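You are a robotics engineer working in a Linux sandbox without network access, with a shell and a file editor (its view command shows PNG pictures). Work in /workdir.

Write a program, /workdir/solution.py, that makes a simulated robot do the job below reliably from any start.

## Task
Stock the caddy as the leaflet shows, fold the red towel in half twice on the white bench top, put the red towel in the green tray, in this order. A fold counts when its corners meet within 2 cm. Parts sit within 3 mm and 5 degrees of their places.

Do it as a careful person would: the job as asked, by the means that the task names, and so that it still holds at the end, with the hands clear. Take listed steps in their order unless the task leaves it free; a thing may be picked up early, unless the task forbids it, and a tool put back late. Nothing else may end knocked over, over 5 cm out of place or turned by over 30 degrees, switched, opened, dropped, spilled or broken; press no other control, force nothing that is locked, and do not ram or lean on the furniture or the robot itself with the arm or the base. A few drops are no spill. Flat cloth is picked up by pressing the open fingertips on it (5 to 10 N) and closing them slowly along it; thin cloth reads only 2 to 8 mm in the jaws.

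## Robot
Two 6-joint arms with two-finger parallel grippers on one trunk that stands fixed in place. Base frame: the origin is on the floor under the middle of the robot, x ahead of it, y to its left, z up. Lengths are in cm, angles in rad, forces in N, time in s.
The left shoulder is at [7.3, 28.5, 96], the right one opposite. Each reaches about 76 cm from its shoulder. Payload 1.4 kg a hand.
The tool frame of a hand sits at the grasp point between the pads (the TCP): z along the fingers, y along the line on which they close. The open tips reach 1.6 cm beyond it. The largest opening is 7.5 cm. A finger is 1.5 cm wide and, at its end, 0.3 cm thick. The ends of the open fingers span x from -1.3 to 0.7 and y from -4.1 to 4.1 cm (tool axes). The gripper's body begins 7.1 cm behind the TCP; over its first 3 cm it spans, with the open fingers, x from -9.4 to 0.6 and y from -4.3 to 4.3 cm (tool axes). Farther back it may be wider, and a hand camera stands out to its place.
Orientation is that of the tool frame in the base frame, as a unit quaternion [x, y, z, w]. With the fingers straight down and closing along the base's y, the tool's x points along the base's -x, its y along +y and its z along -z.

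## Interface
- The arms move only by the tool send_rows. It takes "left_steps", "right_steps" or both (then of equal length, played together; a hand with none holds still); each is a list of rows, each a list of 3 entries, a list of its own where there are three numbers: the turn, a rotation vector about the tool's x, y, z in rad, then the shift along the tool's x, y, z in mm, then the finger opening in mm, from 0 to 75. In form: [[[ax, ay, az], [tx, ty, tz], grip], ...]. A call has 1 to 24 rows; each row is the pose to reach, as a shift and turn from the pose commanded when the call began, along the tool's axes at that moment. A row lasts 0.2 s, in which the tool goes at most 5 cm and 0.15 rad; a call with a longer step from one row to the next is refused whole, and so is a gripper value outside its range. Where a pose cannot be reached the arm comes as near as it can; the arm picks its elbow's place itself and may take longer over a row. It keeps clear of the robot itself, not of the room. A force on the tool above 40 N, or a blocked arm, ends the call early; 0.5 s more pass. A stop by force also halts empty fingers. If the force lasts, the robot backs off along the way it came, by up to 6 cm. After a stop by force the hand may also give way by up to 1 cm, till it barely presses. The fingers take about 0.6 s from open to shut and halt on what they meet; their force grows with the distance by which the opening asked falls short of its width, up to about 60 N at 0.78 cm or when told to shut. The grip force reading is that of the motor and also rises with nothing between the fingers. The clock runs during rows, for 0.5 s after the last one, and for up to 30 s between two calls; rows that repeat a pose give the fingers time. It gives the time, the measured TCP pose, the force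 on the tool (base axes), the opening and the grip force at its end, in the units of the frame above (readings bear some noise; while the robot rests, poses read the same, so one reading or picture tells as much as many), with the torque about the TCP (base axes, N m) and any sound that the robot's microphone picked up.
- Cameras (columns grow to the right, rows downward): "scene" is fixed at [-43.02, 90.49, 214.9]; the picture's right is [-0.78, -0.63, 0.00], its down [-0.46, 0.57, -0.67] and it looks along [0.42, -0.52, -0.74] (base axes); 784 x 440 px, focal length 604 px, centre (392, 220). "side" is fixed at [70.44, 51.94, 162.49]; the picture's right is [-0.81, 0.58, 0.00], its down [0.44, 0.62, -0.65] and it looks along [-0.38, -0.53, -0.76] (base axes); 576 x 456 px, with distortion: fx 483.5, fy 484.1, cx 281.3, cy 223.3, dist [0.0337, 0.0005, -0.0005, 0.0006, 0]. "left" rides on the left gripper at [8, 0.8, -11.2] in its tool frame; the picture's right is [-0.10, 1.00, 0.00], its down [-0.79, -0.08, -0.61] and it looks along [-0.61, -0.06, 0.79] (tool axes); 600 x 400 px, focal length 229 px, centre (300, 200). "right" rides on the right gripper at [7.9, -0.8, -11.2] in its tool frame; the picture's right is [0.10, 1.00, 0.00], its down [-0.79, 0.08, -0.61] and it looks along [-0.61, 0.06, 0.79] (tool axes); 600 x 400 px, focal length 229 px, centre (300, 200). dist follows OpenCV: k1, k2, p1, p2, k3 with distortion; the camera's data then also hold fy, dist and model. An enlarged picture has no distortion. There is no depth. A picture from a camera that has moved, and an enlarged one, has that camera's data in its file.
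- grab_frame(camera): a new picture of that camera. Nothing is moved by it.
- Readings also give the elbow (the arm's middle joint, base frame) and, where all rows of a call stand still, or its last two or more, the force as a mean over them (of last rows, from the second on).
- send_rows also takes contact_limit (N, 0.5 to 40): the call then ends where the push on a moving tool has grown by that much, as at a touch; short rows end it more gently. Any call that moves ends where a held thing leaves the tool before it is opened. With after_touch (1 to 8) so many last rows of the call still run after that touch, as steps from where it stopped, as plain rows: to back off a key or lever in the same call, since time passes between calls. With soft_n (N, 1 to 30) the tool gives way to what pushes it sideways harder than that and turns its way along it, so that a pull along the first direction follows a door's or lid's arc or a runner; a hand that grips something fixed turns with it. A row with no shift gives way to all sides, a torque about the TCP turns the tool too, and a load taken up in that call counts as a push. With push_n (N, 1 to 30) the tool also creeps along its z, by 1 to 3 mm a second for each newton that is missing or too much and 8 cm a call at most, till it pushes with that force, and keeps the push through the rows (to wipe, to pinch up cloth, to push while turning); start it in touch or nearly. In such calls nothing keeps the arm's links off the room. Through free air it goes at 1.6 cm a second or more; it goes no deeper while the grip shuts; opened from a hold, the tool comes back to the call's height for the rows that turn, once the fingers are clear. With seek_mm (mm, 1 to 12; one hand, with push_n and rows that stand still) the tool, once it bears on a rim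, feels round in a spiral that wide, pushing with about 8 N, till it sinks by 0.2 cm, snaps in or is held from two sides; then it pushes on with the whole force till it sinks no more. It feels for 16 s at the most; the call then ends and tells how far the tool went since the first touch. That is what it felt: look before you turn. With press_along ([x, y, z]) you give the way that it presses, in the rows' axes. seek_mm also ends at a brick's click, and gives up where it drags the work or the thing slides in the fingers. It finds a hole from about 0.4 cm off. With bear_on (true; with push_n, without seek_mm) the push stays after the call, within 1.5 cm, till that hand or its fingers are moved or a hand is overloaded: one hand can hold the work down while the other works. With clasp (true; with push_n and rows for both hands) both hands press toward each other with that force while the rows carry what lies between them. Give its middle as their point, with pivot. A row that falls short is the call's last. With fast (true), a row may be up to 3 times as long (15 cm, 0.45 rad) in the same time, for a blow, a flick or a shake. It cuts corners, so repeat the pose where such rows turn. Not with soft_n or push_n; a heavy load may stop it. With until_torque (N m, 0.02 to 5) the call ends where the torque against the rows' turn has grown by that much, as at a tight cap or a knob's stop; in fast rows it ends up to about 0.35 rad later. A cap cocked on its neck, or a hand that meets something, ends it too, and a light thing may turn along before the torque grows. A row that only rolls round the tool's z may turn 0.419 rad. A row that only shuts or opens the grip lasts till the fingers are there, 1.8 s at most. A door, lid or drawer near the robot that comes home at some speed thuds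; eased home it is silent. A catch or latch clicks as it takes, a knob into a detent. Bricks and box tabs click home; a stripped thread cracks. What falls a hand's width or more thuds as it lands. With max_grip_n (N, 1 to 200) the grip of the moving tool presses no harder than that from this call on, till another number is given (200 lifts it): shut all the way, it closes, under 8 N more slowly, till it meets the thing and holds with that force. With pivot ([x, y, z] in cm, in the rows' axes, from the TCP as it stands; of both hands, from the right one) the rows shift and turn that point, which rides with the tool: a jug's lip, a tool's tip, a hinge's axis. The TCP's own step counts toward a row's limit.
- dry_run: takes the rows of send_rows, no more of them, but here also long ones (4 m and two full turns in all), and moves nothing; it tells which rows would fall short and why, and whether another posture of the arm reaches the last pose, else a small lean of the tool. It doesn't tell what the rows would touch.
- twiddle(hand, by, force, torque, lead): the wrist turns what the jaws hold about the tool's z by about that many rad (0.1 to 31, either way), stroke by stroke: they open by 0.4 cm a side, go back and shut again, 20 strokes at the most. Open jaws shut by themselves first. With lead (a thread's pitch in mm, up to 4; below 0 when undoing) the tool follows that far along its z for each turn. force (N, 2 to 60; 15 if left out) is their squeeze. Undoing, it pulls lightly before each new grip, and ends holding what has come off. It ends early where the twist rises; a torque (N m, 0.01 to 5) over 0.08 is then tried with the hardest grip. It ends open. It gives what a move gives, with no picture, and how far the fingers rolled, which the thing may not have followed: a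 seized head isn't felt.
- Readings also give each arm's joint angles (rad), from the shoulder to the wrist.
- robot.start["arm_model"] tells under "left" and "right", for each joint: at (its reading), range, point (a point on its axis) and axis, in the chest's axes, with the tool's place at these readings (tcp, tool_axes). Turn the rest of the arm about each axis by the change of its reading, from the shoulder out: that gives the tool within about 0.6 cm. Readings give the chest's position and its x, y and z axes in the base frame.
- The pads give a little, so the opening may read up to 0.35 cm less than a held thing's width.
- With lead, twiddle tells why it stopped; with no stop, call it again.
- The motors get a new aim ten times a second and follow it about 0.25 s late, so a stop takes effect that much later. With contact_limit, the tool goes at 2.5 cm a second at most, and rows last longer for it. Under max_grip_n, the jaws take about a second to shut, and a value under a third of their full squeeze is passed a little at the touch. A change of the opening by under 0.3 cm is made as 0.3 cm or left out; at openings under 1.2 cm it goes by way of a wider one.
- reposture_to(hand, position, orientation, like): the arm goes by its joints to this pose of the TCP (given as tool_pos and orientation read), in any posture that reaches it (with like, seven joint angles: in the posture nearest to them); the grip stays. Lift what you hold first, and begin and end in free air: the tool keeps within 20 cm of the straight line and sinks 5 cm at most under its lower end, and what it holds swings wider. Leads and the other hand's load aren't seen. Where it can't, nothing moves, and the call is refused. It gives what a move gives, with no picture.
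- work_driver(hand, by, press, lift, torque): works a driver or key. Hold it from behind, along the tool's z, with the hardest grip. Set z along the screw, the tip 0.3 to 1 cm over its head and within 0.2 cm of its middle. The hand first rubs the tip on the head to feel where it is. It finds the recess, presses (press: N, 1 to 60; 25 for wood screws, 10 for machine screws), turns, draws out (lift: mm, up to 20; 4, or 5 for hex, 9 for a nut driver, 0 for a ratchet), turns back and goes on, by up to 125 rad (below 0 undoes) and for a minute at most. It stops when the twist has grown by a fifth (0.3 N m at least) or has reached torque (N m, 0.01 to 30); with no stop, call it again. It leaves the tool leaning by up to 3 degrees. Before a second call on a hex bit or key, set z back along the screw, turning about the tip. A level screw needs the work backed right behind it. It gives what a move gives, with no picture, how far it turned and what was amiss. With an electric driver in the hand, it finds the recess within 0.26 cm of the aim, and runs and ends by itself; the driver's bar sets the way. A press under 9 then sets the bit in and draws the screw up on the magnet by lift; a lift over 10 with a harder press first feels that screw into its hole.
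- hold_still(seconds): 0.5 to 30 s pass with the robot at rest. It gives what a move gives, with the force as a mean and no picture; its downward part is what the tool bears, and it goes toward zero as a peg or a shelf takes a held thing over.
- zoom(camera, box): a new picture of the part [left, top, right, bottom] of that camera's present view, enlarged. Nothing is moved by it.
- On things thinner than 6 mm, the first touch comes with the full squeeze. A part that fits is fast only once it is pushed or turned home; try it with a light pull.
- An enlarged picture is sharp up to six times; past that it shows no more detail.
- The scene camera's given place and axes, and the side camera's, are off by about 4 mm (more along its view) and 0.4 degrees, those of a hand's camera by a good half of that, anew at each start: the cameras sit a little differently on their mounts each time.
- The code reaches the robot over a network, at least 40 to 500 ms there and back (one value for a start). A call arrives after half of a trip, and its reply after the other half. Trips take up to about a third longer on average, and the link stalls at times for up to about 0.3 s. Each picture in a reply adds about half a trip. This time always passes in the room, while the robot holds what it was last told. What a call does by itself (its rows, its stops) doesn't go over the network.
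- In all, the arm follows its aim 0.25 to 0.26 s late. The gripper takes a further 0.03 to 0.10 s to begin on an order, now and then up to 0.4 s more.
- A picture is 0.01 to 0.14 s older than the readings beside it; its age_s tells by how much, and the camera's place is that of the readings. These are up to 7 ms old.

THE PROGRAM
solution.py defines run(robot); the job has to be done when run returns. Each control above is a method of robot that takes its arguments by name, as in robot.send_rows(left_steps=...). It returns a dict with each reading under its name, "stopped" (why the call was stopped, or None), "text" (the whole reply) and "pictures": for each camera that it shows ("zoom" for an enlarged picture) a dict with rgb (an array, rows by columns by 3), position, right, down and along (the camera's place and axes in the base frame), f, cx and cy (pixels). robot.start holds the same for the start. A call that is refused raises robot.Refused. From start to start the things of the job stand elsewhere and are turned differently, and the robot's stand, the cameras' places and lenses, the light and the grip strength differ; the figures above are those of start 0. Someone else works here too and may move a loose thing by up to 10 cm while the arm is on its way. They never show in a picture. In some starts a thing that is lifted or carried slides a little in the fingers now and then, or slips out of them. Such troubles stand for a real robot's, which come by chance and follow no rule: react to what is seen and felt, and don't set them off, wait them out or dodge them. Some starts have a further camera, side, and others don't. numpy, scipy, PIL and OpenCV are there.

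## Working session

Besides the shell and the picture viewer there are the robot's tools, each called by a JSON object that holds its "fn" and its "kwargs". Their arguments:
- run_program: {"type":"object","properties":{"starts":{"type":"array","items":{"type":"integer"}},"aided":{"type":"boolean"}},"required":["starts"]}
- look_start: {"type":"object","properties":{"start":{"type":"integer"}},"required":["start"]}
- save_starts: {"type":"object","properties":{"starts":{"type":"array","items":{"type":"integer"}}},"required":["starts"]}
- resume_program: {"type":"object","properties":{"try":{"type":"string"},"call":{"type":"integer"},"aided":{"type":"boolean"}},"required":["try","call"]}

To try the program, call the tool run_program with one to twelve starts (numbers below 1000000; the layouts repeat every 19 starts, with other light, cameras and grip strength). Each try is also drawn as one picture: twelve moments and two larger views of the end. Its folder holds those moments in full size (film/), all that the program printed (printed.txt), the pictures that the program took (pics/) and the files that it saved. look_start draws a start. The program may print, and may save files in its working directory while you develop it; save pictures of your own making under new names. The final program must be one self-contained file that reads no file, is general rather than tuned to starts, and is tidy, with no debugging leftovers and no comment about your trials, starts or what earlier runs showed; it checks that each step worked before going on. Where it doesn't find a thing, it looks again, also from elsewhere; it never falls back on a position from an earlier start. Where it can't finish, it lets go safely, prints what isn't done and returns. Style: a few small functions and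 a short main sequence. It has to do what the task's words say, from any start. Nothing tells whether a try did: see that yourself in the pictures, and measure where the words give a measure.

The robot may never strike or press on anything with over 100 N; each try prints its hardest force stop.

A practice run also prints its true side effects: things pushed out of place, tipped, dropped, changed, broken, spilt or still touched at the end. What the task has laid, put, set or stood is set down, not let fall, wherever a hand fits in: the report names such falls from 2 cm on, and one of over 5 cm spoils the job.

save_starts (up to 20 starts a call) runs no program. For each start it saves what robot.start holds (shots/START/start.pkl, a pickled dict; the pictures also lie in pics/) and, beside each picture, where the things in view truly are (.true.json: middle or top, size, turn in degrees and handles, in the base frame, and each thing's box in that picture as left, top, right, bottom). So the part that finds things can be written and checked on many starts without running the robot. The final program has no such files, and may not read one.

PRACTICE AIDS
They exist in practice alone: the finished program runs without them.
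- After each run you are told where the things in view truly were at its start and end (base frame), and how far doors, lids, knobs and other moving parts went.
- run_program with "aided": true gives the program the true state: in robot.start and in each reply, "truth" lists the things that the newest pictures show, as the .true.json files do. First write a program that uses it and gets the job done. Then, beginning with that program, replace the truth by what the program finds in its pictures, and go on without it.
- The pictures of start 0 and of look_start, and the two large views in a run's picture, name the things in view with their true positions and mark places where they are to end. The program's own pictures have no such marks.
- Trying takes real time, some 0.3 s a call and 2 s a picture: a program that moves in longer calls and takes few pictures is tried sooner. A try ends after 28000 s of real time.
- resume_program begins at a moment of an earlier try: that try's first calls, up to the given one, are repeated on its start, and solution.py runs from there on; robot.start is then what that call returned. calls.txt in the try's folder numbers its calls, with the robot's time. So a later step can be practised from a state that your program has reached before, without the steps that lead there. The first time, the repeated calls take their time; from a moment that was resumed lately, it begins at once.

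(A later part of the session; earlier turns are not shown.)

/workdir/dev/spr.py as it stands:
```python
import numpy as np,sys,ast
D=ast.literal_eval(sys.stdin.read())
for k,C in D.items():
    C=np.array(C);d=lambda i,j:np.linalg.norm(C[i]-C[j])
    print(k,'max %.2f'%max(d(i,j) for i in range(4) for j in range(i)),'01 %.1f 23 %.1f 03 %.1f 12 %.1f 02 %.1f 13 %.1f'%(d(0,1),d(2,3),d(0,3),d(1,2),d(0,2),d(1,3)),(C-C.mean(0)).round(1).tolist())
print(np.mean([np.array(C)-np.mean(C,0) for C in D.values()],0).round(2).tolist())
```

{"fn": "run_program", "kwargs": {"starts": [283,284,285,286,287,288,289,290,291,292,293,294], "aided": false}}

```text
start 283: the program ran to its end; ended at 548 s after 414 calls; force stops 0; side effects: none; picture: runs/050_start283/film.png
truly, at the start (base frame, cm): signal horn middle [35.2, -17.7, 80.2], turned -174.0 degrees; sun lotion bottle middle [38.5, -33.1, 80.0], turned 54.0 degrees; sting spray can middle [29.7, -41.1, 79.4], turned 66.0 degrees; lesson wax block middle [31.2, -61.4, 76.7], turned -56.0 degrees; lesson wax block middle [38.1, -50.7, 76.7], turned -170.0 degrees; face zinc stick middle [31.3, -31.1, 77.5], turned 13.0 degrees; face zinc stick middle [38.9, -59.4, 77.5], turned -51.0 degrees; face zinc stick middle [41.7, -17.2, 77.5], turned -68.0 degrees; face zinc stick middle [29.2, -18.4, 77.5], turned 169.0 degrees; red towel middle [43.0, -0.4, 76.0], its own corners [[32.6, 4.9, 74.3], [47.3, 4.3, 74.3], [57.7, -2.6, 75.5], [33.1, -12.4, 74.3]], 34% lying open; white bench top top [61.6, 2.0, 74.0], turned -90.0 degrees; green tray top [44.6, 38.0, 74.4], turned -90.0 degrees; lesson caddy middle [53.1, -35.5, 75.5], turned -90.0 degrees
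truly, at the end (base frame, cm): signal horn middle [59.0, -28.6, 81.0], turned -134.0 degrees; sun lotion bottle middle [59.2, -35.4, 80.8], turned 54.0 degrees; sting spray can middle [59.2, -42.4, 80.2], turned 97.0 degrees; lesson wax block middle [53.0, -30.4, 77.5], turned -90.0 degrees; lesson wax block middle [53.0, -40.5, 77.5], turned 91.0 degrees; face zinc stick middle [47.2, -27.3, 78.3], turned 62.0 degrees; face zinc stick middle [47.2, -32.7, 78.3], turned 29.0 degrees; face zinc stick middle [47.2, -38.1, 78.3], turned -158.0 degrees; face zinc stick middle [47.2, -43.6, 78.3], turned 109.0 degrees; red towel middle [43.7, 38.3, 75.6], its own corners [[34.7, 44.4, 74.7], [33.6, 45.8, 75.2], [34.3, 46.8, 75.8], [35.4, 46.7, 76.2]], 27% lying open; white bench top top [61.6, 2.0, 74.0], turned -90.0 degrees; green tray top [44.6, 38.0, 74.4], turned -90.0 degrees; green tray middle [44.6, 38.0, 76.0], turned -90.0 degrees; lesson caddy middle [53.1, -35.5, 75.5], turned -90.0 degrees
Done: the caddy is stocked and the towel lies folded in the tray.

start 284: the program ran to its end; ended at 1569 s after 1055 calls; force stops 0; side effects: none; picture: runs/050_start284/film.png
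truly, at the start (base frame, cm): signal horn middle [35.5, -13.9, 80.2], turned 36.0 degrees; sun lotion bottle middle [28.3, -29.0, 80.0], turned -43.0 degrees; sting spray can middle [19.9, -27.6, 79.4], turned 101.0 degrees; lesson wax block middle [21.9, -47.6, 76.7], turned -13.0 degrees; lesson wax block middle [39.0, -49.3, 76.7], turned -134.0 degrees; face zinc stick middle [25.2, -20.4, 77.5], turned 116.0 degrees; face zinc stick middle [23.0, -56.3, 77.5], turned -60.0 degrees; face zinc stick middle [28.0, -41.5, 77.5], turned 35.0 degrees; face zinc stick middle [21.7, -15.3, 77.5], turned 23.0 degrees; red towel middle [34.1, 9.0, 75.9], its own corners [[22.1, 9.0, 74.3], [36.6, 13.9, 74.3], [48.4, 10.4, 76.9], [27.1, -5.4, 74.3]], 34% lying open; white bench top top [51.6, 7.0, 74.0], turned -90.0 degrees; green tray top [34.6, 43.0, 74.4], turned -90.0 degrees; lesson caddy middle [43.1, -30.5, 75.5], turned -90.0 degrees; leaflet middle [69.6, -17.5, 87.3], turned -102.0 degrees
truly, at the end (base frame, cm): signal horn middle [49.2, -23.4, 81.0], turned 66.0 degrees; sun lotion bottle middle [49.2, -30.5, 80.8], turned -44.0 degrees; sting spray can middle [49.2, -37.5, 80.2], turned 51.0 degrees; lesson wax block middle [42.9, -25.5, 77.5], turned -90.0 degrees; lesson wax block middle [42.8, -35.5, 77.5], turned 90.0 degrees; face zinc stick middle [37.2, -22.3, 78.3], turned 106.0 degrees; face zinc stick middle [37.1, -27.7, 78.3], turned 91.0 degrees; face zinc stick middle [37.2, -33.1, 78.3], turned 135.0 degrees; face zinc stick middle [37.1, -38.7, 78.3], turned -27.0 degrees; red towel middle [34.4, 44.7, 75.6], its own corners [[25.9, 52.1, 74.8], [24.5, 52.7, 75.4], [24.6, 52.3, 75.9], [25.9, 52.3, 77.2]], 26% lying open; white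 bench top top [51.6, 7.0, 74.0], turned -90.0 degrees; green tray top [34.6, 43.0, 74.4], turned -90.0 degrees; green tray middle [34.6, 43.0, 76.0], turned -90.0 degrees; lesson caddy middle [43.1, -30.5, 75.5], turned -90.0 degrees
Done: the caddy is stocked and the towel lies folded in the tray.

start 285: the program ran to its end; ended at 584 s after 403 calls; force stops 0; side effects: none; picture: runs/050_start285/film.png
truly, at the start (base frame, cm): signal horn middle [30.0, -32.8, 80.2], turned 179.0 degrees; sun lotion bottle middle [25.6, -50.3, 80.0], turned -160.0 degrees; sting spray can middle [26.9, -41.4, 79.4], turned -7.0 degrees; lesson wax block middle [27.7, -61.5, 76.7], turned -65.0 degrees; lesson wax block middle [34.0, -41.8, 76.7], turned 98.0 degrees; face zinc stick middle [46.4, -61.5, 77.5], turned 45.0 degrees; face zinc stick middle [42.3, -55.6, 77.5], turned -101.0 degrees; face zinc stick middle [32.7, -23.3, 77.5], turned 30.0 degrees; face zinc stick middle [28.1, -11.9, 77.5], turned -30.0 degrees; red towel middle [45.8, -2.7, 75.9], its own corners [[34.5, 2.8, 74.3], [49.3, 1.8, 74.3], [60.0, -5.6, 77.5], [35.0, -15.9, 74.3]], 35% lying open; white bench top top [56.6, -3.0, 74.0], turned -90.0 degrees; green tray top [39.6, 33.0, 74.4], turned -90.0 degrees; lesson caddy middle [48.1, -40.5, 75.5], turned -90.0 degrees; leaflet middle [72.3, -30.8, 87.3], turned -93.0 degrees
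truly, at the end (base frame, cm): signal horn middle [54.2, -33.4, 81.0], turned -111.0 degrees; sun lotion bottle middle [54.2, -40.6, 80.8], turned -120.0 degrees; sting spray can middle [54.0, -47.5, 80.2], turned 44.0 degrees; lesson wax block middle [47.9, -35.6, 77.5], turned -90.0 degrees; lesson wax block middle [47.9, -45.5, 77.5], turned 90.0 degrees; face zinc stick middle [42.1, -32.3, 78.3], turned 135.0 degrees; face zinc stick middle [42.2, -37.9, 78.3], turned -140.0 degrees; face zinc stick middle [42.2, -43.3, 78.3], turned -49.0 degrees; face zinc stick middle [42.2, -48.5, 78.3], turned -99.0 degrees; red towel middle [39.6, 33.9, 75.6], its own corners [[30.9, 41.1, 74.7], [29.9, 42.0, 75.3], [30.0, 41.4, 76.2], [30.8, 41.5, 76.7]], 26% lying open; white bench top top [56.6, -3.0, 74.0], turned -90.0 degrees; green tray top [39.6, 33.0, 74.4], turned -90.0 degrees; green tray middle [39.6, 33.0, 76.0], turned -90.0 degrees; lesson caddy middle [48.1, -40.5, 75.5], turned -90.0 degrees
Done: the caddy is stocked and the towel lies folded in the tray.

start 286: the program ran to its end; ended at 534 s after 418 calls; force stops 0; side effects: none; picture: runs/050_start286/film.png
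truly, at the start (base frame, cm): signal horn middle [31.9, -45.5, 80.2], turned -39.0 degrees; sun lotion bottle middle [21.0, -13.1, 80.0], turned 42.0 degrees; sting spray can middle [34.0, -18.1, 79.4], turned -81.0 degrees; lesson wax block middle [27.1, -26.3, 76.7], turned 146.0 degrees; lesson wax block middle [41.7, -40.7, 76.7], turned 179.0 degrees; face zinc stick middle [33.5, -11.1, 77.5], turned -97.0 degrees; face zinc stick middle [28.3, -39.0, 77.5], turned -172.0 degrees; face zinc stick middle [27.7, -13.0, 77.5], turned -64.0 degrees; face zinc stick middle [35.7, -31.1, 77.5], turned -92.0 degrees; red towel middle [42.1, 13.9, 75.9], its own corners [[30.0, 15.1, 74.3], [43.8, 19.6, 74.3], [55.7, 18.1, 77.5], [38.6, -2.9, 74.3]], 35% lying open; white bench top top [56.6, 12.0, 74.0], turned -90.0 degrees; green tray top [39.6, 48.0, 74.4], turned -90.0 degrees; lesson caddy middle [48.1, -25.5, 75.5], turned -90.0 degrees
truly, at the end (base frame, cm): signal horn middle [54.2, -18.5, 81.0], turned 52.0 degrees; sun lotion bottle middle [54.2, -25.6, 80.8], turned 42.0 degrees; sting spray can middle [54.1, -32.6, 80.2], turned -101.0 degrees; lesson wax block middle [47.8, -20.6, 77.5], turned 90.0 degrees; lesson wax block middle [48.0, -30.6, 77.5], turned 90.0 degrees; face zinc stick middle [42.1, -17.5, 78.3], turned -87.0 degrees; face zinc stick middle [42.0, -22.9, 78.3], turned -62.0 degrees; face zinc stick middle [42.2, -28.1, 78.3], turned -64.0 degrees; face zinc stick middle [42.2, -33.7, 78.3], turned -102.0 degrees; red towel middle [40.1, 48.8, 75.7], its own corners [[31.2, 55.3, 74.7], [30.5, 56.3, 75.3], [29.4, 56.1, 75.9], [30.8, 56.5, 76.5]], 27% lying open; white bench top top [56.6, 12.0, 74.0], turned -90.0 degrees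; green tray top [39.6, 48.0, 74.4], turned -90.0 degrees; green tray middle [39.6, 48.0, 76.0], turned -90.0 degrees; lesson caddy middle [48.1, -25.5, 75.5], turned -90.0 degrees
Done: the caddy is stocked and the towel lies folded in the tray.

start 287: the program ran to its end; ended at 898 s after 551 calls; force stops 0; side effects: none; picture: runs/050_start287/film.png
truly, at the start (base frame, cm): signal horn middle [48.0, -41.0, 80.2], turned -2.0 degrees; sun lotion bottle middle [49.1, -34.8, 80.0], turned -102.0 degrees; sting spray can middle [47.1, -13.6, 79.4], turned 85.0 degrees; lesson wax block middle [39.2, -48.1, 76.7], turned -73.0 degrees; lesson wax block middle [39.2, -31.9, 76.7], turned -6.0 degrees; face zinc stick middle [62.1, -49.0, 77.5], turned -98.0 degrees; face zinc stick middle [55.6, -39.8, 77.5], turned -78.0 degrees; face zinc stick middle [45.9, -5.2, 77.5], turned 143.0 degrees; face zinc stick middle [49.4, -23.3, 77.5], turned 12.0 degrees; red towel middle [55.2, 14.5, 75.9], its own corners [[46.8, 23.9, 74.3], [59.9, 18.4, 74.3], [68.4, 6.9, 76.8], [41.1, 3.7, 74.3]], 37% lying open; white bench top top [71.6, 12.0, 74.0], turned -90.0 degrees; green tray top [54.6, 48.0, 74.4], turned -90.0 degrees
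truly, at the end (base frame, cm): signal horn middle [68.6, -18.6, 81.0], turned -12.0 degrees; sun lotion bottle middle [68.8, -25.6, 80.8], turned -43.0 degrees; sting spray can middle [68.8, -32.7, 80.2], turned 63.0 degrees; lesson wax block middle [62.6, -20.7, 77.5], turned 90.0 degrees; lesson wax block middle [62.6, -30.6, 77.5], turned -90.0 degrees; face zinc stick middle [56.8, -17.6, 78.3], turned -19.0 degrees; face zinc stick middle [56.7, -22.8, 78.3], turned -17.0 degrees; face zinc stick middle [56.8, -28.4, 78.3], turned 163.0 degrees; face zinc stick middle [56.8, -33.8, 78.3], turned 2.0 degrees; red towel middle [52.8, 48.5, 75.6], its own corners [[43.7, 54.7, 74.7], [42.5, 55.6, 75.4], [43.0, 56.3, 76.1], [44.2, 56.4, 76.4]], 27% lying open; white bench top top [71.6, 12.0, 74.0], turned -90.0 degrees; green tray top [54.6, 48.0, 74.4], turned -90.0 degrees; green tray middle [54.6, 48.0, 76.0], turned -90.0 degrees
Done: the caddy is stocked and the towel lies folded in the tray.

start 288: the program ran to its end; ended at 587 s after 417 calls; force stops 0; side effects: none; picture: runs/050_start288/film.png
truly, at the start (base frame, cm): signal horn middle [55.0, -50.5, 80.2], turned 82.0 degrees; sun lotion bottle middle [29.5, -40.5, 80.0], turned -66.0 degrees; sting spray can middle [44.9, -17.4, 79.4], turned 161.0 degrees; lesson wax block middle [36.2, -56.0, 76.7], turned -13.0 degrees; lesson wax block middle [46.9, -56.2, 76.7], turned 26.0 degrees; face zinc stick middle [32.8, -22.7, 77.5], turned 66.0 degrees; face zinc stick middle [36.9, -50.9, 77.5], turned 178.0 degrees; face zinc stick middle [39.0, -26.4, 77.5], turned -71.0 degrees; face zinc stick middle [38.3, -15.5, 77.5], turned -157.0 degrees; red towel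 middle [41.6, 6.2, 75.9], its own corners [[29.4, 6.6, 74.3], [43.1, 11.7, 74.4], [54.7, 11.3, 77.2], [39.2, -10.8, 74.3]], 35% lying open; white bench top top [61.6, 2.0, 74.0], turned -90.0 degrees; green tray top [44.6, 38.0, 74.4], turned -90.0 degrees; lesson caddy middle [53.1, -35.5, 75.5], turned -90.0 degrees
truly, at the end (base frame, cm): signal horn middle [59.0, -28.4, 81.0], turned 42.0 degrees; sun lotion bottle middle [59.2, -35.4, 80.8], turned -56.0 degrees; sting spray can middle [59.1, -42.5, 80.2], turned 131.0 degrees; lesson wax block middle [52.9, -30.6, 77.5], turned 90.0 degrees; lesson wax block middle [53.0, -40.6, 77.5], turned -90.0 degrees; face zinc stick middle [47.2, -27.4, 78.3], turned 95.0 degrees; face zinc stick middle [47.1, -32.7, 78.3], turned -103.0 degrees; face zinc stick middle [47.2, -38.3, 78.3], turned -151.0 degrees; face zinc stick middle [47.2, -43.6, 78.3], turned 163.0 degrees; red towel middle [44.1, 38.8, 75.6], its own corners [[35.1, 45.6, 74.7], [34.1, 46.3, 75.3], [34.1, 46.1, 76.2], [35.3, 46.5, 76.7]], 26% lying open; white bench top top [61.6, 2.0, 74.0], turned -90.0 degrees; green tray top [44.6, 38.0, 74.4], turned -90.0 degrees; green tray middle [44.6, 38.0, 76.0], turned -90.0 degrees; lesson caddy middle [53.1, -35.5, 75.5], turned -90.0 degrees
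Done: the caddy is stocked and the towel lies folded in the tray.

start 289: the program ran to its end; ended at 652 s after 405 calls; force stops 0; side effects: none; picture: runs/050_start289/film.png
truly, at the start (base frame, cm): signal horn middle [37.5, -29.0, 80.2], turned -42.0 degrees; sun lotion bottle middle [36.4, -40.8, 80.0], turned -85.0 degrees; sting spray can middle [29.6, -12.5, 79.4], turned 164.0 degrees; lesson wax block middle [28.7, -48.3, 76.7], turned -90.0 degrees; lesson wax block middle [37.2, -52.1, 76.7], turned -45.0 degrees; face zinc stick middle [29.3, -36.3, 77.5], turned -22.0 degrees; face zinc stick middle [34.3, -62.0, 77.5], turned -163.0 degrees; face zinc stick middle [34.5, -21.0, 77.5], turned 174.0 degrees; face zinc stick middle [30.7, -29.6, 77.5], turned 35.0 degrees; red towel middle [44.9, 2.6, 76.0], its own corners [[33.6, 6.7, 74.3], [48.0, 7.5, 74.3], [59.5, 2.5, 76.8], [36.6, -12.5, 74.3]], 35% lying open; white bench top top [61.6, 2.0, 74.0], turned -90.0 degrees; green tray top [44.6, 38.0, 74.4], turned -90.0 degrees; lesson caddy middle [53.1, -35.5, 75.5], turned -90.0 degrees
truly, at the end (base frame, cm): signal horn middle [59.2, -28.6, 81.0], turned -102.0 degrees; sun lotion bottle middle [59.2, -35.6, 80.8], turned -74.0 degrees; sting spray can middle [59.1, -42.4, 80.2], turned 114.0 degrees; lesson wax block middle [53.0, -30.5, 77.5], turned -90.0 degrees; lesson wax block middle [52.8, -40.5, 77.5], turned -90.0 degrees; face zinc stick middle [47.2, -27.3, 78.3], turned 68.0 degrees; face zinc stick middle [47.2, -32.8, 78.3], turned -133.0 degrees; face zinc stick middle [47.1, -38.3, 78.3], turned 84.0 degrees; face zinc stick middle [47.2, -43.5, 78.3], turned 15.0 degrees; red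 towel middle [44.8, 38.6, 75.6], its own corners [[36.3, 45.5, 74.7], [35.1, 46.4, 75.1], [34.4, 46.1, 75.8], [35.6, 45.9, 76.5]], 26% lying open; white bench top top [61.6, 2.0, 74.0], turned -90.0 degrees; green tray top [44.6, 38.0, 74.4], turned -90.0 degrees; green tray middle [44.6, 38.0, 76.0], turned -90.0 degrees; lesson caddy middle [53.1, -35.5, 75.5], turned -90.0 degrees
Done: the caddy is stocked and the towel lies folded in the tray.

start 290: the program ran to its end; ended at 585 s after 386 calls; force stops 0; side effects: none; picture: runs/050_start290/film.png
truly, at the start (base frame, cm): signal horn middle [38.7, -37.9, 80.2], turned -164.0 degrees; sun lotion bottle middle [38.5, -25.9, 80.0], turned 5.0 degrees; sting spray can middle [44.7, -14.1, 79.4], turned 69.0 degrees; lesson wax block middle [30.8, -43.3, 76.7], turned 36.0 degrees; lesson wax block middle [35.2, -52.4, 76.7], turned 139.0 degrees; face zinc stick middle [49.6, -49.6, 77.5], turned -108.0 degrees; face zinc stick middle [33.3, -15.6, 77.5], turned -74.0 degrees; face zinc stick middle [27.7, -24.2, 77.5], turned 27.0 degrees; face zinc stick middle [32.7, -25.5, 77.5], turned 79.0 degrees; red towel middle [43.8, 1.0, 75.9], its own corners [[32.8, 6.3, 74.3], [47.3, 5.9, 74.3], [58.4, -0.4, 76.7], [34.2, -13.5, 74.3]], 35% lying open; white bench top top [61.6, 7.0, 74.0], turned -90.0 degrees; green tray top [44.6, 43.0, 74.4], turned -90.0 degrees; lesson caddy middle [53.1, -30.5, 75.5], turned -90.0 degrees
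truly, at the end (base frame, cm): signal horn middle [59.2, -23.5, 81.0], turned -94.0 degrees; sun lotion bottle middle [59.1, -30.6, 80.8], turned -6.0 degrees; sting spray can middle [59.2, -37.4, 80.2], turned 39.0 degrees; lesson wax block middle [52.9, -25.6, 77.5], turned -90.0 degrees; lesson wax block middle [53.0, -35.4, 77.5], turned 90.0 degrees; face zinc stick middle [47.2, -22.3, 78.3], turned -28.0 degrees; face zinc stick middle [47.2, -27.9, 78.3], turned -54.0 degrees; face zinc stick middle [47.1, -33.1, 78.3], turned 27.0 degrees; face zinc stick middle [47.2, -38.5, 78.3], turned 59.0 degrees; red towel middle [44.7, 43.2, 75.6], its own corners [[36.4, 50.8, 74.7], [36.1, 51.7, 75.3], [34.7, 51.3, 75.8], [36.0, 51.2, 76.4]], 26% lying open; white bench top top [61.6, 7.0, 74.0], turned -90.0 degrees; green tray top [44.6, 43.0, 74.4], turned -90.0 degrees; green tray middle [44.6, 43.0, 76.0], turned -90.0 degrees; lesson caddy middle [53.1, -30.5, 75.5], turned -90.0 degrees
Done: the caddy is stocked and the towel lies folded in the tray.

start 291: the program ran to its end; ended at 601 s after 385 calls; force stops 0; side effects: none; picture: runs/050_start291/film.png
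truly, at the start (base frame, cm): signal horn middle [52.7, -9.4, 80.2], turned 132.0 degrees; sun lotion bottle middle [33.6, -32.4, 80.0], turned -128.0 degrees; sting spray can middle [33.2, -19.5, 79.4], turned -104.0 degrees; lesson wax block middle [36.1, -45.8, 76.7], turned -162.0 degrees; lesson wax block middle [24.0, -39.0, 76.7], turned -158.0 degrees; face zinc stick middle [24.5, -21.3, 77.5], turned 66.0 degrees; face zinc stick middle [50.5, -49.9, 77.5], turned 69.0 degrees; face zinc stick middle [27.6, -53.3, 77.5], turned -46.0 degrees; face zinc stick middle [37.5, -13.0, 77.5], turned 162.0 degrees; red towel middle [42.2, 9.2, 76.0], its own corners [[30.9, 12.8, 74.3], [45.1, 14.2, 74.3], [56.7, 9.8, 76.4], [34.5, -5.5, 74.3]], 34% lying open; white bench top top [56.6, 7.0, 74.0], turned -90.0 degrees; green tray top [39.6, 43.0, 74.4], turned -90.0 degrees; lesson caddy middle [48.1, -30.5, 75.5], turned -90.0 degrees
truly, at the end (base frame, cm): signal horn middle [54.2, -23.6, 81.0], turned 171.0 degrees; sun lotion bottle middle [54.2, -30.5, 80.8], turned -128.0 degrees; sting spray can middle [54.1, -37.4, 80.2], turned -134.0 degrees; lesson wax block middle [47.9, -25.4, 77.5], turned 90.0 degrees; lesson wax block middle [47.9, -35.4, 77.5], turned 90.0 degrees; face zinc stick middle [42.1, -22.3, 78.3], turned 56.0 degrees; face zinc stick middle [42.2, -27.7, 78.3], turned 139.0 degrees; face zinc stick middle [42.2, -33.2, 78.3], turned 55.0 degrees; face zinc stick middle [42.1, -38.7, 78.3], turned 122.0 degrees; red towel middle [39.8, 43.8, 75.6], its own corners [[31.0, 51.0, 74.7], [30.4, 51.8, 75.4], [30.5, 51.6, 76.1], [31.1, 51.8, 76.6]], 26% lying open; white bench top top [56.6, 7.0, 74.0], turned -90.0 degrees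; green tray top [39.6, 43.0, 74.4], turned -90.0 degrees; green tray middle [39.6, 43.0, 76.0], turned -90.0 degrees; lesson caddy middle [48.1, -30.5, 75.5], turned -90.0 degrees
Done: the caddy is stocked and the towel lies folded in the tray.

start 292: the program ran to its end; ended at 580 s after 422 calls; force stops 0; side effects: none; picture: runs/050_start292/film.png
truly, at the start (base frame, cm): signal horn middle [27.5, -32.1, 80.2], turned -82.0 degrees; sun lotion bottle middle [25.0, -56.0, 80.0], turned 168.0 degrees; sting spray can middle [32.9, -12.7, 79.4], turned 54.0 degrees; lesson wax block middle [43.5, -47.1, 76.7], turned 180.0 degrees; lesson wax block middle [29.0, -45.0, 76.7], turned -90.0 degrees; face zinc stick middle [38.2, -56.7, 77.5], turned -64.0 degrees; face zinc stick middle [42.7, -10.5, 77.5], turned 8.0 degrees; face zinc stick middle [32.9, -36.7, 77.5], turned -6.0 degrees; face zinc stick middle [34.0, -31.5, 77.5], turned -72.0 degrees; red towel middle [37.6, 8.1, 75.9], its own corners [[25.4, 10.2, 74.3], [39.5, 13.5, 74.3], [51.8, 11.1, 76.9], [32.7, -7.9, 74.3]], 35% lying open; white bench top top [56.6, 7.0, 74.0], turned -90.0 degrees; green tray top [39.6, 43.0, 74.4], turned -90.0 degrees; lesson caddy middle [48.1, -30.5, 75.5], turned -90.0 degrees
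truly, at the end (base frame, cm): signal horn middle [54.1, -23.5, 81.0], turned -61.0 degrees; sun lotion bottle middle [54.2, -30.4, 80.8], turned -102.0 degrees; sting spray can middle [54.2, -37.5, 80.2], turned 13.0 degrees; lesson wax block middle [48.0, -25.4, 77.5], turned 90.0 degrees; lesson wax block middle [47.9, -35.5, 77.5], turned -90.0 degrees; face zinc stick middle [42.1, -22.4, 78.3], turned 86.0 degrees; face zinc stick middle [42.0, -27.7, 78.3], turned 28.0 degrees; face zinc stick middle [42.2, -33.1, 78.3], turned 54.0 degrees; face zinc stick middle [42.2, -38.6, 78.3], turned -132.0 degrees; red towel middle [38.8, 44.0, 75.6], its own corners [[30.1, 51.0, 74.7], [29.3, 52.1, 75.3], [29.1, 51.5, 76.0], [29.9, 51.4, 76.6]], 26% lying open; white bench top top [56.6, 7.0, 74.0], turned -90.0 degrees; green tray top [39.6, 43.0, 74.4], turned -90.0 degrees; green tray middle [39.6, 43.0, 76.0], turned -90.0 degrees; lesson caddy middle [48.1, -30.5, 75.5], turned -90.0 degrees
Done: the caddy is stocked and the towel lies folded in the tray.

start 293: the program ran to its end; ended at 778 s after 431 calls; force stops 0; side effects: none; picture: runs/050_start293/film.png
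truly, at the start (base frame, cm): signal horn middle [29.0, -46.8, 80.2], turned -169.0 degrees; sun lotion bottle middle [36.5, -45.5, 80.0], turned 46.0 degrees; sting spray can middle [38.5, -36.2, 79.4], turned -96.0 degrees; lesson wax block middle [36.0, -61.1, 76.7], turned 97.0 degrees; lesson wax block middle [56.2, -54.5, 76.7], turned -160.0 degrees; face zinc stick middle [38.1, -23.6, 77.5], turned -130.0 degrees; face zinc stick middle [29.3, -53.4, 77.5], turned 11.0 degrees; face zinc stick middle [30.0, -27.1, 77.5], turned 126.0 degrees; face zinc stick middle [31.9, -14.2, 77.5], turned -94.0 degrees; red towel middle [50.1, -4.3, 75.9], its own corners [[38.0, -3.3, 74.3], [52.2, 0.7, 74.3], [64.5, -1.6, 76.3], [44.6, -19.4, 74.3]], 34% lying open; white bench top top [61.6, 2.0, 74.0], turned -90.0 degrees; green tray top [44.6, 38.0, 74.4], turned -90.0 degrees; lesson caddy middle [53.1, -35.5, 75.5], turned -90.0 degrees
truly, at the end (base frame, cm): signal horn middle [59.0, -28.6, 81.0], turned -58.0 degrees; sun lotion bottle middle [59.1, -35.5, 80.8], turned 65.0 degrees; sting spray can middle [59.2, -42.4, 80.2], turned -96.0 degrees; lesson wax block middle [52.9, -30.4, 77.5], turned -89.0 degrees; lesson wax block middle [52.8, -40.6, 77.5], turned -90.0 degrees; face zinc stick middle [47.1, -27.4, 78.3], turned -91.0 degrees; face zinc stick middle [47.2, -32.8, 78.3], turned 111.0 degrees; face zinc stick middle [47.2, -38.2, 78.3], turned 26.0 degrees; face zinc stick middle [47.2, -43.5, 78.3], turned -144.0 degrees; red towel middle [44.0, 38.5, 75.6], its own corners [[35.4, 45.0, 74.7], [33.9, 45.8, 75.1], [34.3, 46.4, 75.9], [35.3, 46.4, 76.5]], 26% lying open; white bench top top [61.6, 2.0, 74.0], turned -90.0 degrees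; green tray top [44.6, 38.0, 74.4], turned -90.0 degrees; green tray middle [44.6, 38.0, 76.0], turned -90.0 degrees; lesson caddy middle [53.1, -35.5, 75.5], turned -90.0 degrees
Done: the caddy is stocked and the towel lies folded in the tray.

start 294: the program ran to its end; ended at 679 s after 421 calls; force stops 0; side effects: none; picture: runs/050_start294/film.png
truly, at the start (base frame, cm): signal horn middle [38.7, -54.1, 80.2], turned -73.0 degrees; sun lotion bottle middle [44.3, -31.6, 80.0], turned -82.0 degrees; sting spray can middle [50.0, -12.8, 79.4], turned 165.0 degrees; lesson wax block middle [41.9, -38.0, 76.7], turned 168.0 degrees; lesson wax block middle [31.9, -51.6, 76.7], turned 93.0 degrees; face zinc stick middle [36.2, -12.0, 77.5], turned -86.0 degrees; face zinc stick middle [34.7, -39.4, 77.5], turned 97.0 degrees; face zinc stick middle [35.2, -21.0, 77.5], turned -105.0 degrees; face zinc stick middle [44.3, -44.9, 77.5], turned 17.0 degrees; red towel middle [56.5, 1.9, 75.9], its own corners [[45.3, 7.5, 74.3], [59.9, 6.4, 74.3], [71.1, -0.8, 76.7], [46.1, -11.1, 74.9]], 34% lying open; white bench top top [66.6, 7.0, 74.0], turned -90.0 degrees; green tray top [49.6, 43.0, 74.4], turned -90.0 degrees; lesson caddy middle [58.1, -30.5, 75.5], turned -90.0 degrees
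truly, at the end (base frame, cm): signal horn middle [64.2, -23.5, 81.0], turned -72.0 degrees; sun lotion bottle middle [64.2, -30.6, 80.8], turned -82.0 degrees; sting spray can middle [64.2, -37.5, 80.2], turned 135.0 degrees; lesson wax block middle [58.0, -25.5, 77.5], turned -89.0 degrees; lesson wax block middle [58.0, -35.4, 77.5], turned 90.0 degrees; face zinc stick middle [52.2, -22.5, 78.3], turned -65.0 degrees; face zinc stick middle [52.1, -27.9, 78.3], turned 168.0 degrees; face zinc stick middle [52.2, -33.1, 78.3], turned -75.0 degrees; face zinc stick middle [52.1, -38.7, 78.3], turned 27.0 degrees; red towel middle [48.1, 44.1, 75.6], its own corners [[39.1, 50.1, 74.7], [37.8, 51.1, 75.2], [37.6, 51.0, 75.8], [38.8, 51.5, 76.4]], 27% lying open; white bench top top [66.6, 7.0, 74.0], turned -90.0 degrees; green tray top [49.6, 43.0, 74.4], turned -90.0 degrees; green tray middle [49.6, 43.0, 76.0], turned -90.0 degrees; lesson caddy middle [58.1, -30.5, 75.5], turned -90.0 degrees
Done: the caddy is stocked and the towel lies folded in the tray.
```

```bash
cd /workdir; cat > dev/d050.txt <<E
{283:[[34.7,44.4],[33.6,45.8],[34.3,46.8],[35.4,46.7]],284:[[25.9,52.1],[24.5,52.7],[24.6,52.3],[25.9,52.3]],285:[[30.9,41.1],[29.9,42.0],[30.0,41.4],[30.8,41.5]],286:[[31.2,55.3],[30.5,56.3],[29.4,56.1],[30.8,56.5]],287:[[43.7,54.7],[42.5,55.6],[43.0,56.3],[44.2,56.4]],288:[[35.1,45.6],[34.1,46.3],[34.1,46.1],[35.3,46.5]],289:[[36.3,45.5],[35.1,46.4],[34.4,46.1],[35.6,45.9]],290:[[36.4,50.8],[36.1,51.7],[34.7,51.3],[36.0,51.2]],291:[[31.0,51.0],[30.4,51.8],[30.5,51.6],[31.1,51.8]],292:[[30.1,51.0],[29.3,52.1],[29.1,51.5],[29.9,51.4]],293:[[35.4,45.0],[33.9,45.8],[34.3,46.4],[35.3,46.4]],294:[[39.1,50.1],[37.8,51.1],[37.6,51.0],[38.8,51.5]]}
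E
python3 dev/spr.py < dev/d050.txt; tail -5 runs/050_start284/printed.txt; wc -l runs/050_start284/calls.txt
```

```text
283 max 2.43 01 1.8 23 1.1 03 2.4 12 1.2 02 2.4 13 2.0 [[0.2, -1.5], [-0.9, -0.1], [-0.2, 0.9], [0.9, 0.8]]
284 max 1.52 01 1.5 23 1.3 03 0.2 12 0.4 02 1.3 13 1.5 [[0.7, -0.3], [-0.7, 0.3], [-0.6, -0.1], [0.7, -0.1]]
285 max 1.35 01 1.3 23 0.8 03 0.4 12 0.6 02 0.9 13 1.0 [[0.5, -0.4], [-0.5, 0.5], [-0.4, -0.1], [0.4, 0.0]]
286 max 1.97 01 1.2 23 1.5 03 1.3 12 1.1 02 2.0 13 0.4 [[0.7, -0.8], [0.0, 0.2], [-1.1, 0.1], [0.3, 0.5]]
287 max 1.88 01 1.5 23 1.2 03 1.8 12 0.9 02 1.7 13 1.9 [[0.4, -1.1], [-0.8, -0.2], [-0.3, 0.5], [0.9, 0.6]]
288 max 1.26 01 1.2 23 1.3 03 0.9 12 0.2 02 1.1 13 1.2 [[0.4, -0.5], [-0.6, 0.2], [-0.6, -0.0], [0.6, 0.4]]
289 max 1.99 01 1.5 23 1.2 03 0.8 12 0.8 02 2.0 13 0.7 [[0.9, -0.5], [-0.2, 0.4], [-1.0, 0.1], [0.2, -0.1]]
290 max 1.77 01 0.9 23 1.3 03 0.6 12 1.5 02 1.8 13 0.5 [[0.6, -0.5], [0.3, 0.5], [-1.1, 0.0], [0.2, -0.0]]
291 max 1.00 01 1.0 23 0.6 03 0.8 12 0.2 02 0.8 13 0.7 [[0.2, -0.5], [-0.4, 0.2], [-0.2, 0.1], [0.4, 0.2]]
292 max 1.36 01 1.4 23 0.8 03 0.4 12 0.6 02 1.1 13 0.9 [[0.5, -0.5], [-0.3, 0.6], [-0.5, 0.0], [0.3, -0.1]]
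293 max 1.78 01 1.7 23 1.0 03 1.4 12 0.7 02 1.8 13 1.5 [[0.7, -0.9], [-0.8, -0.1], [-0.4, 0.5], [0.6, 0.5]]
294 max 1.75 01 1.6 23 1.3 03 1.4 12 0.2 02 1.7 13 1.1 [[0.8, -0.8], [-0.5, 0.2], [-0.7, 0.1], [0.5, 0.6]]
[[0.55, -0.68], [-0.45, 0.23], [-0.6, 0.17], [0.5, 0.27]]
Done: the caddy is stocked and the towel lies folded in the tray.
1055 runs/050_start284/calls.txt
```

View /workdir/runs/050_start284/film.png

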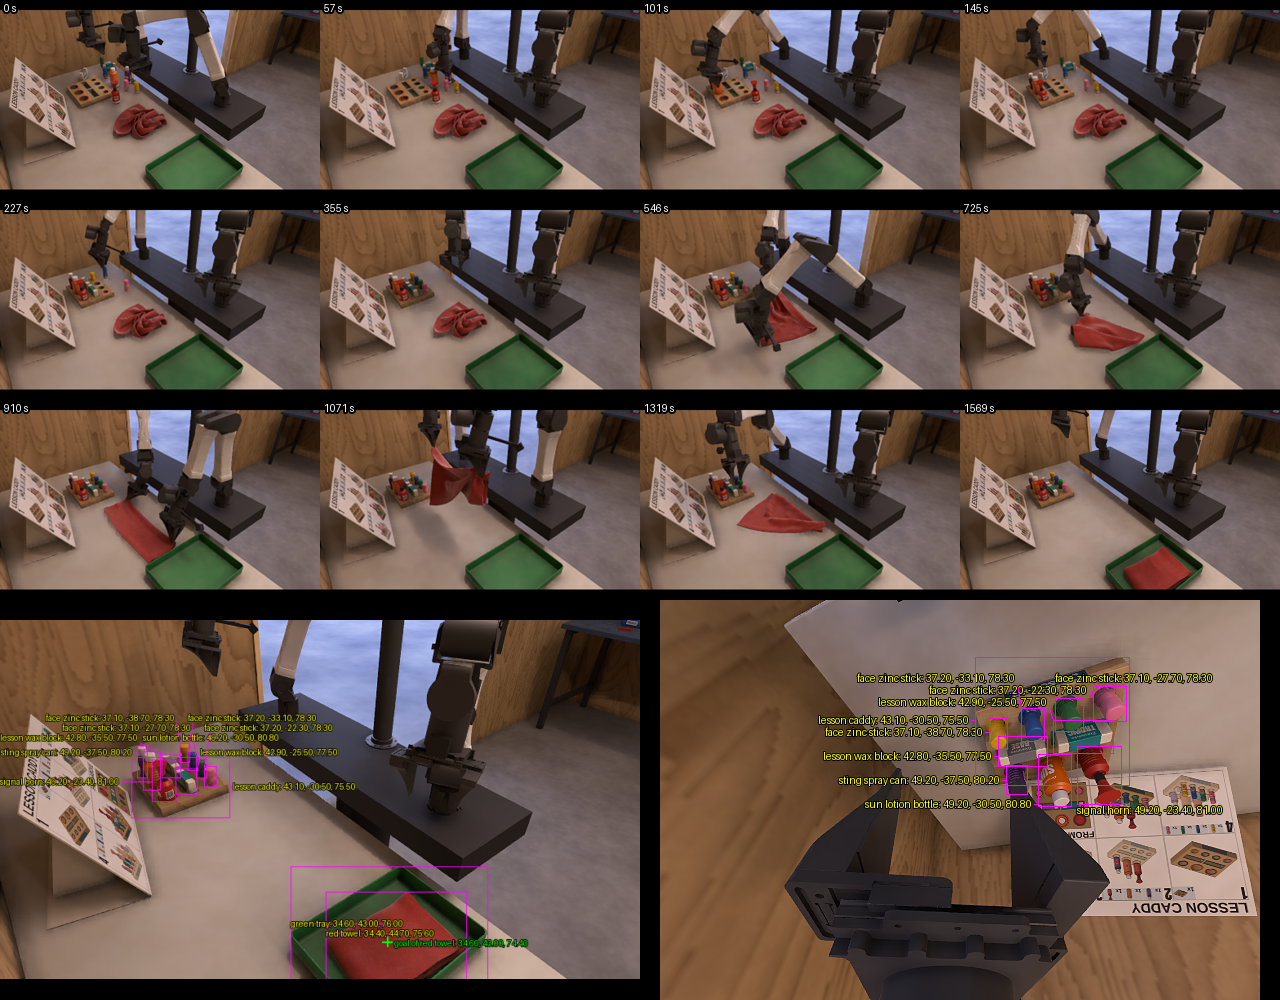

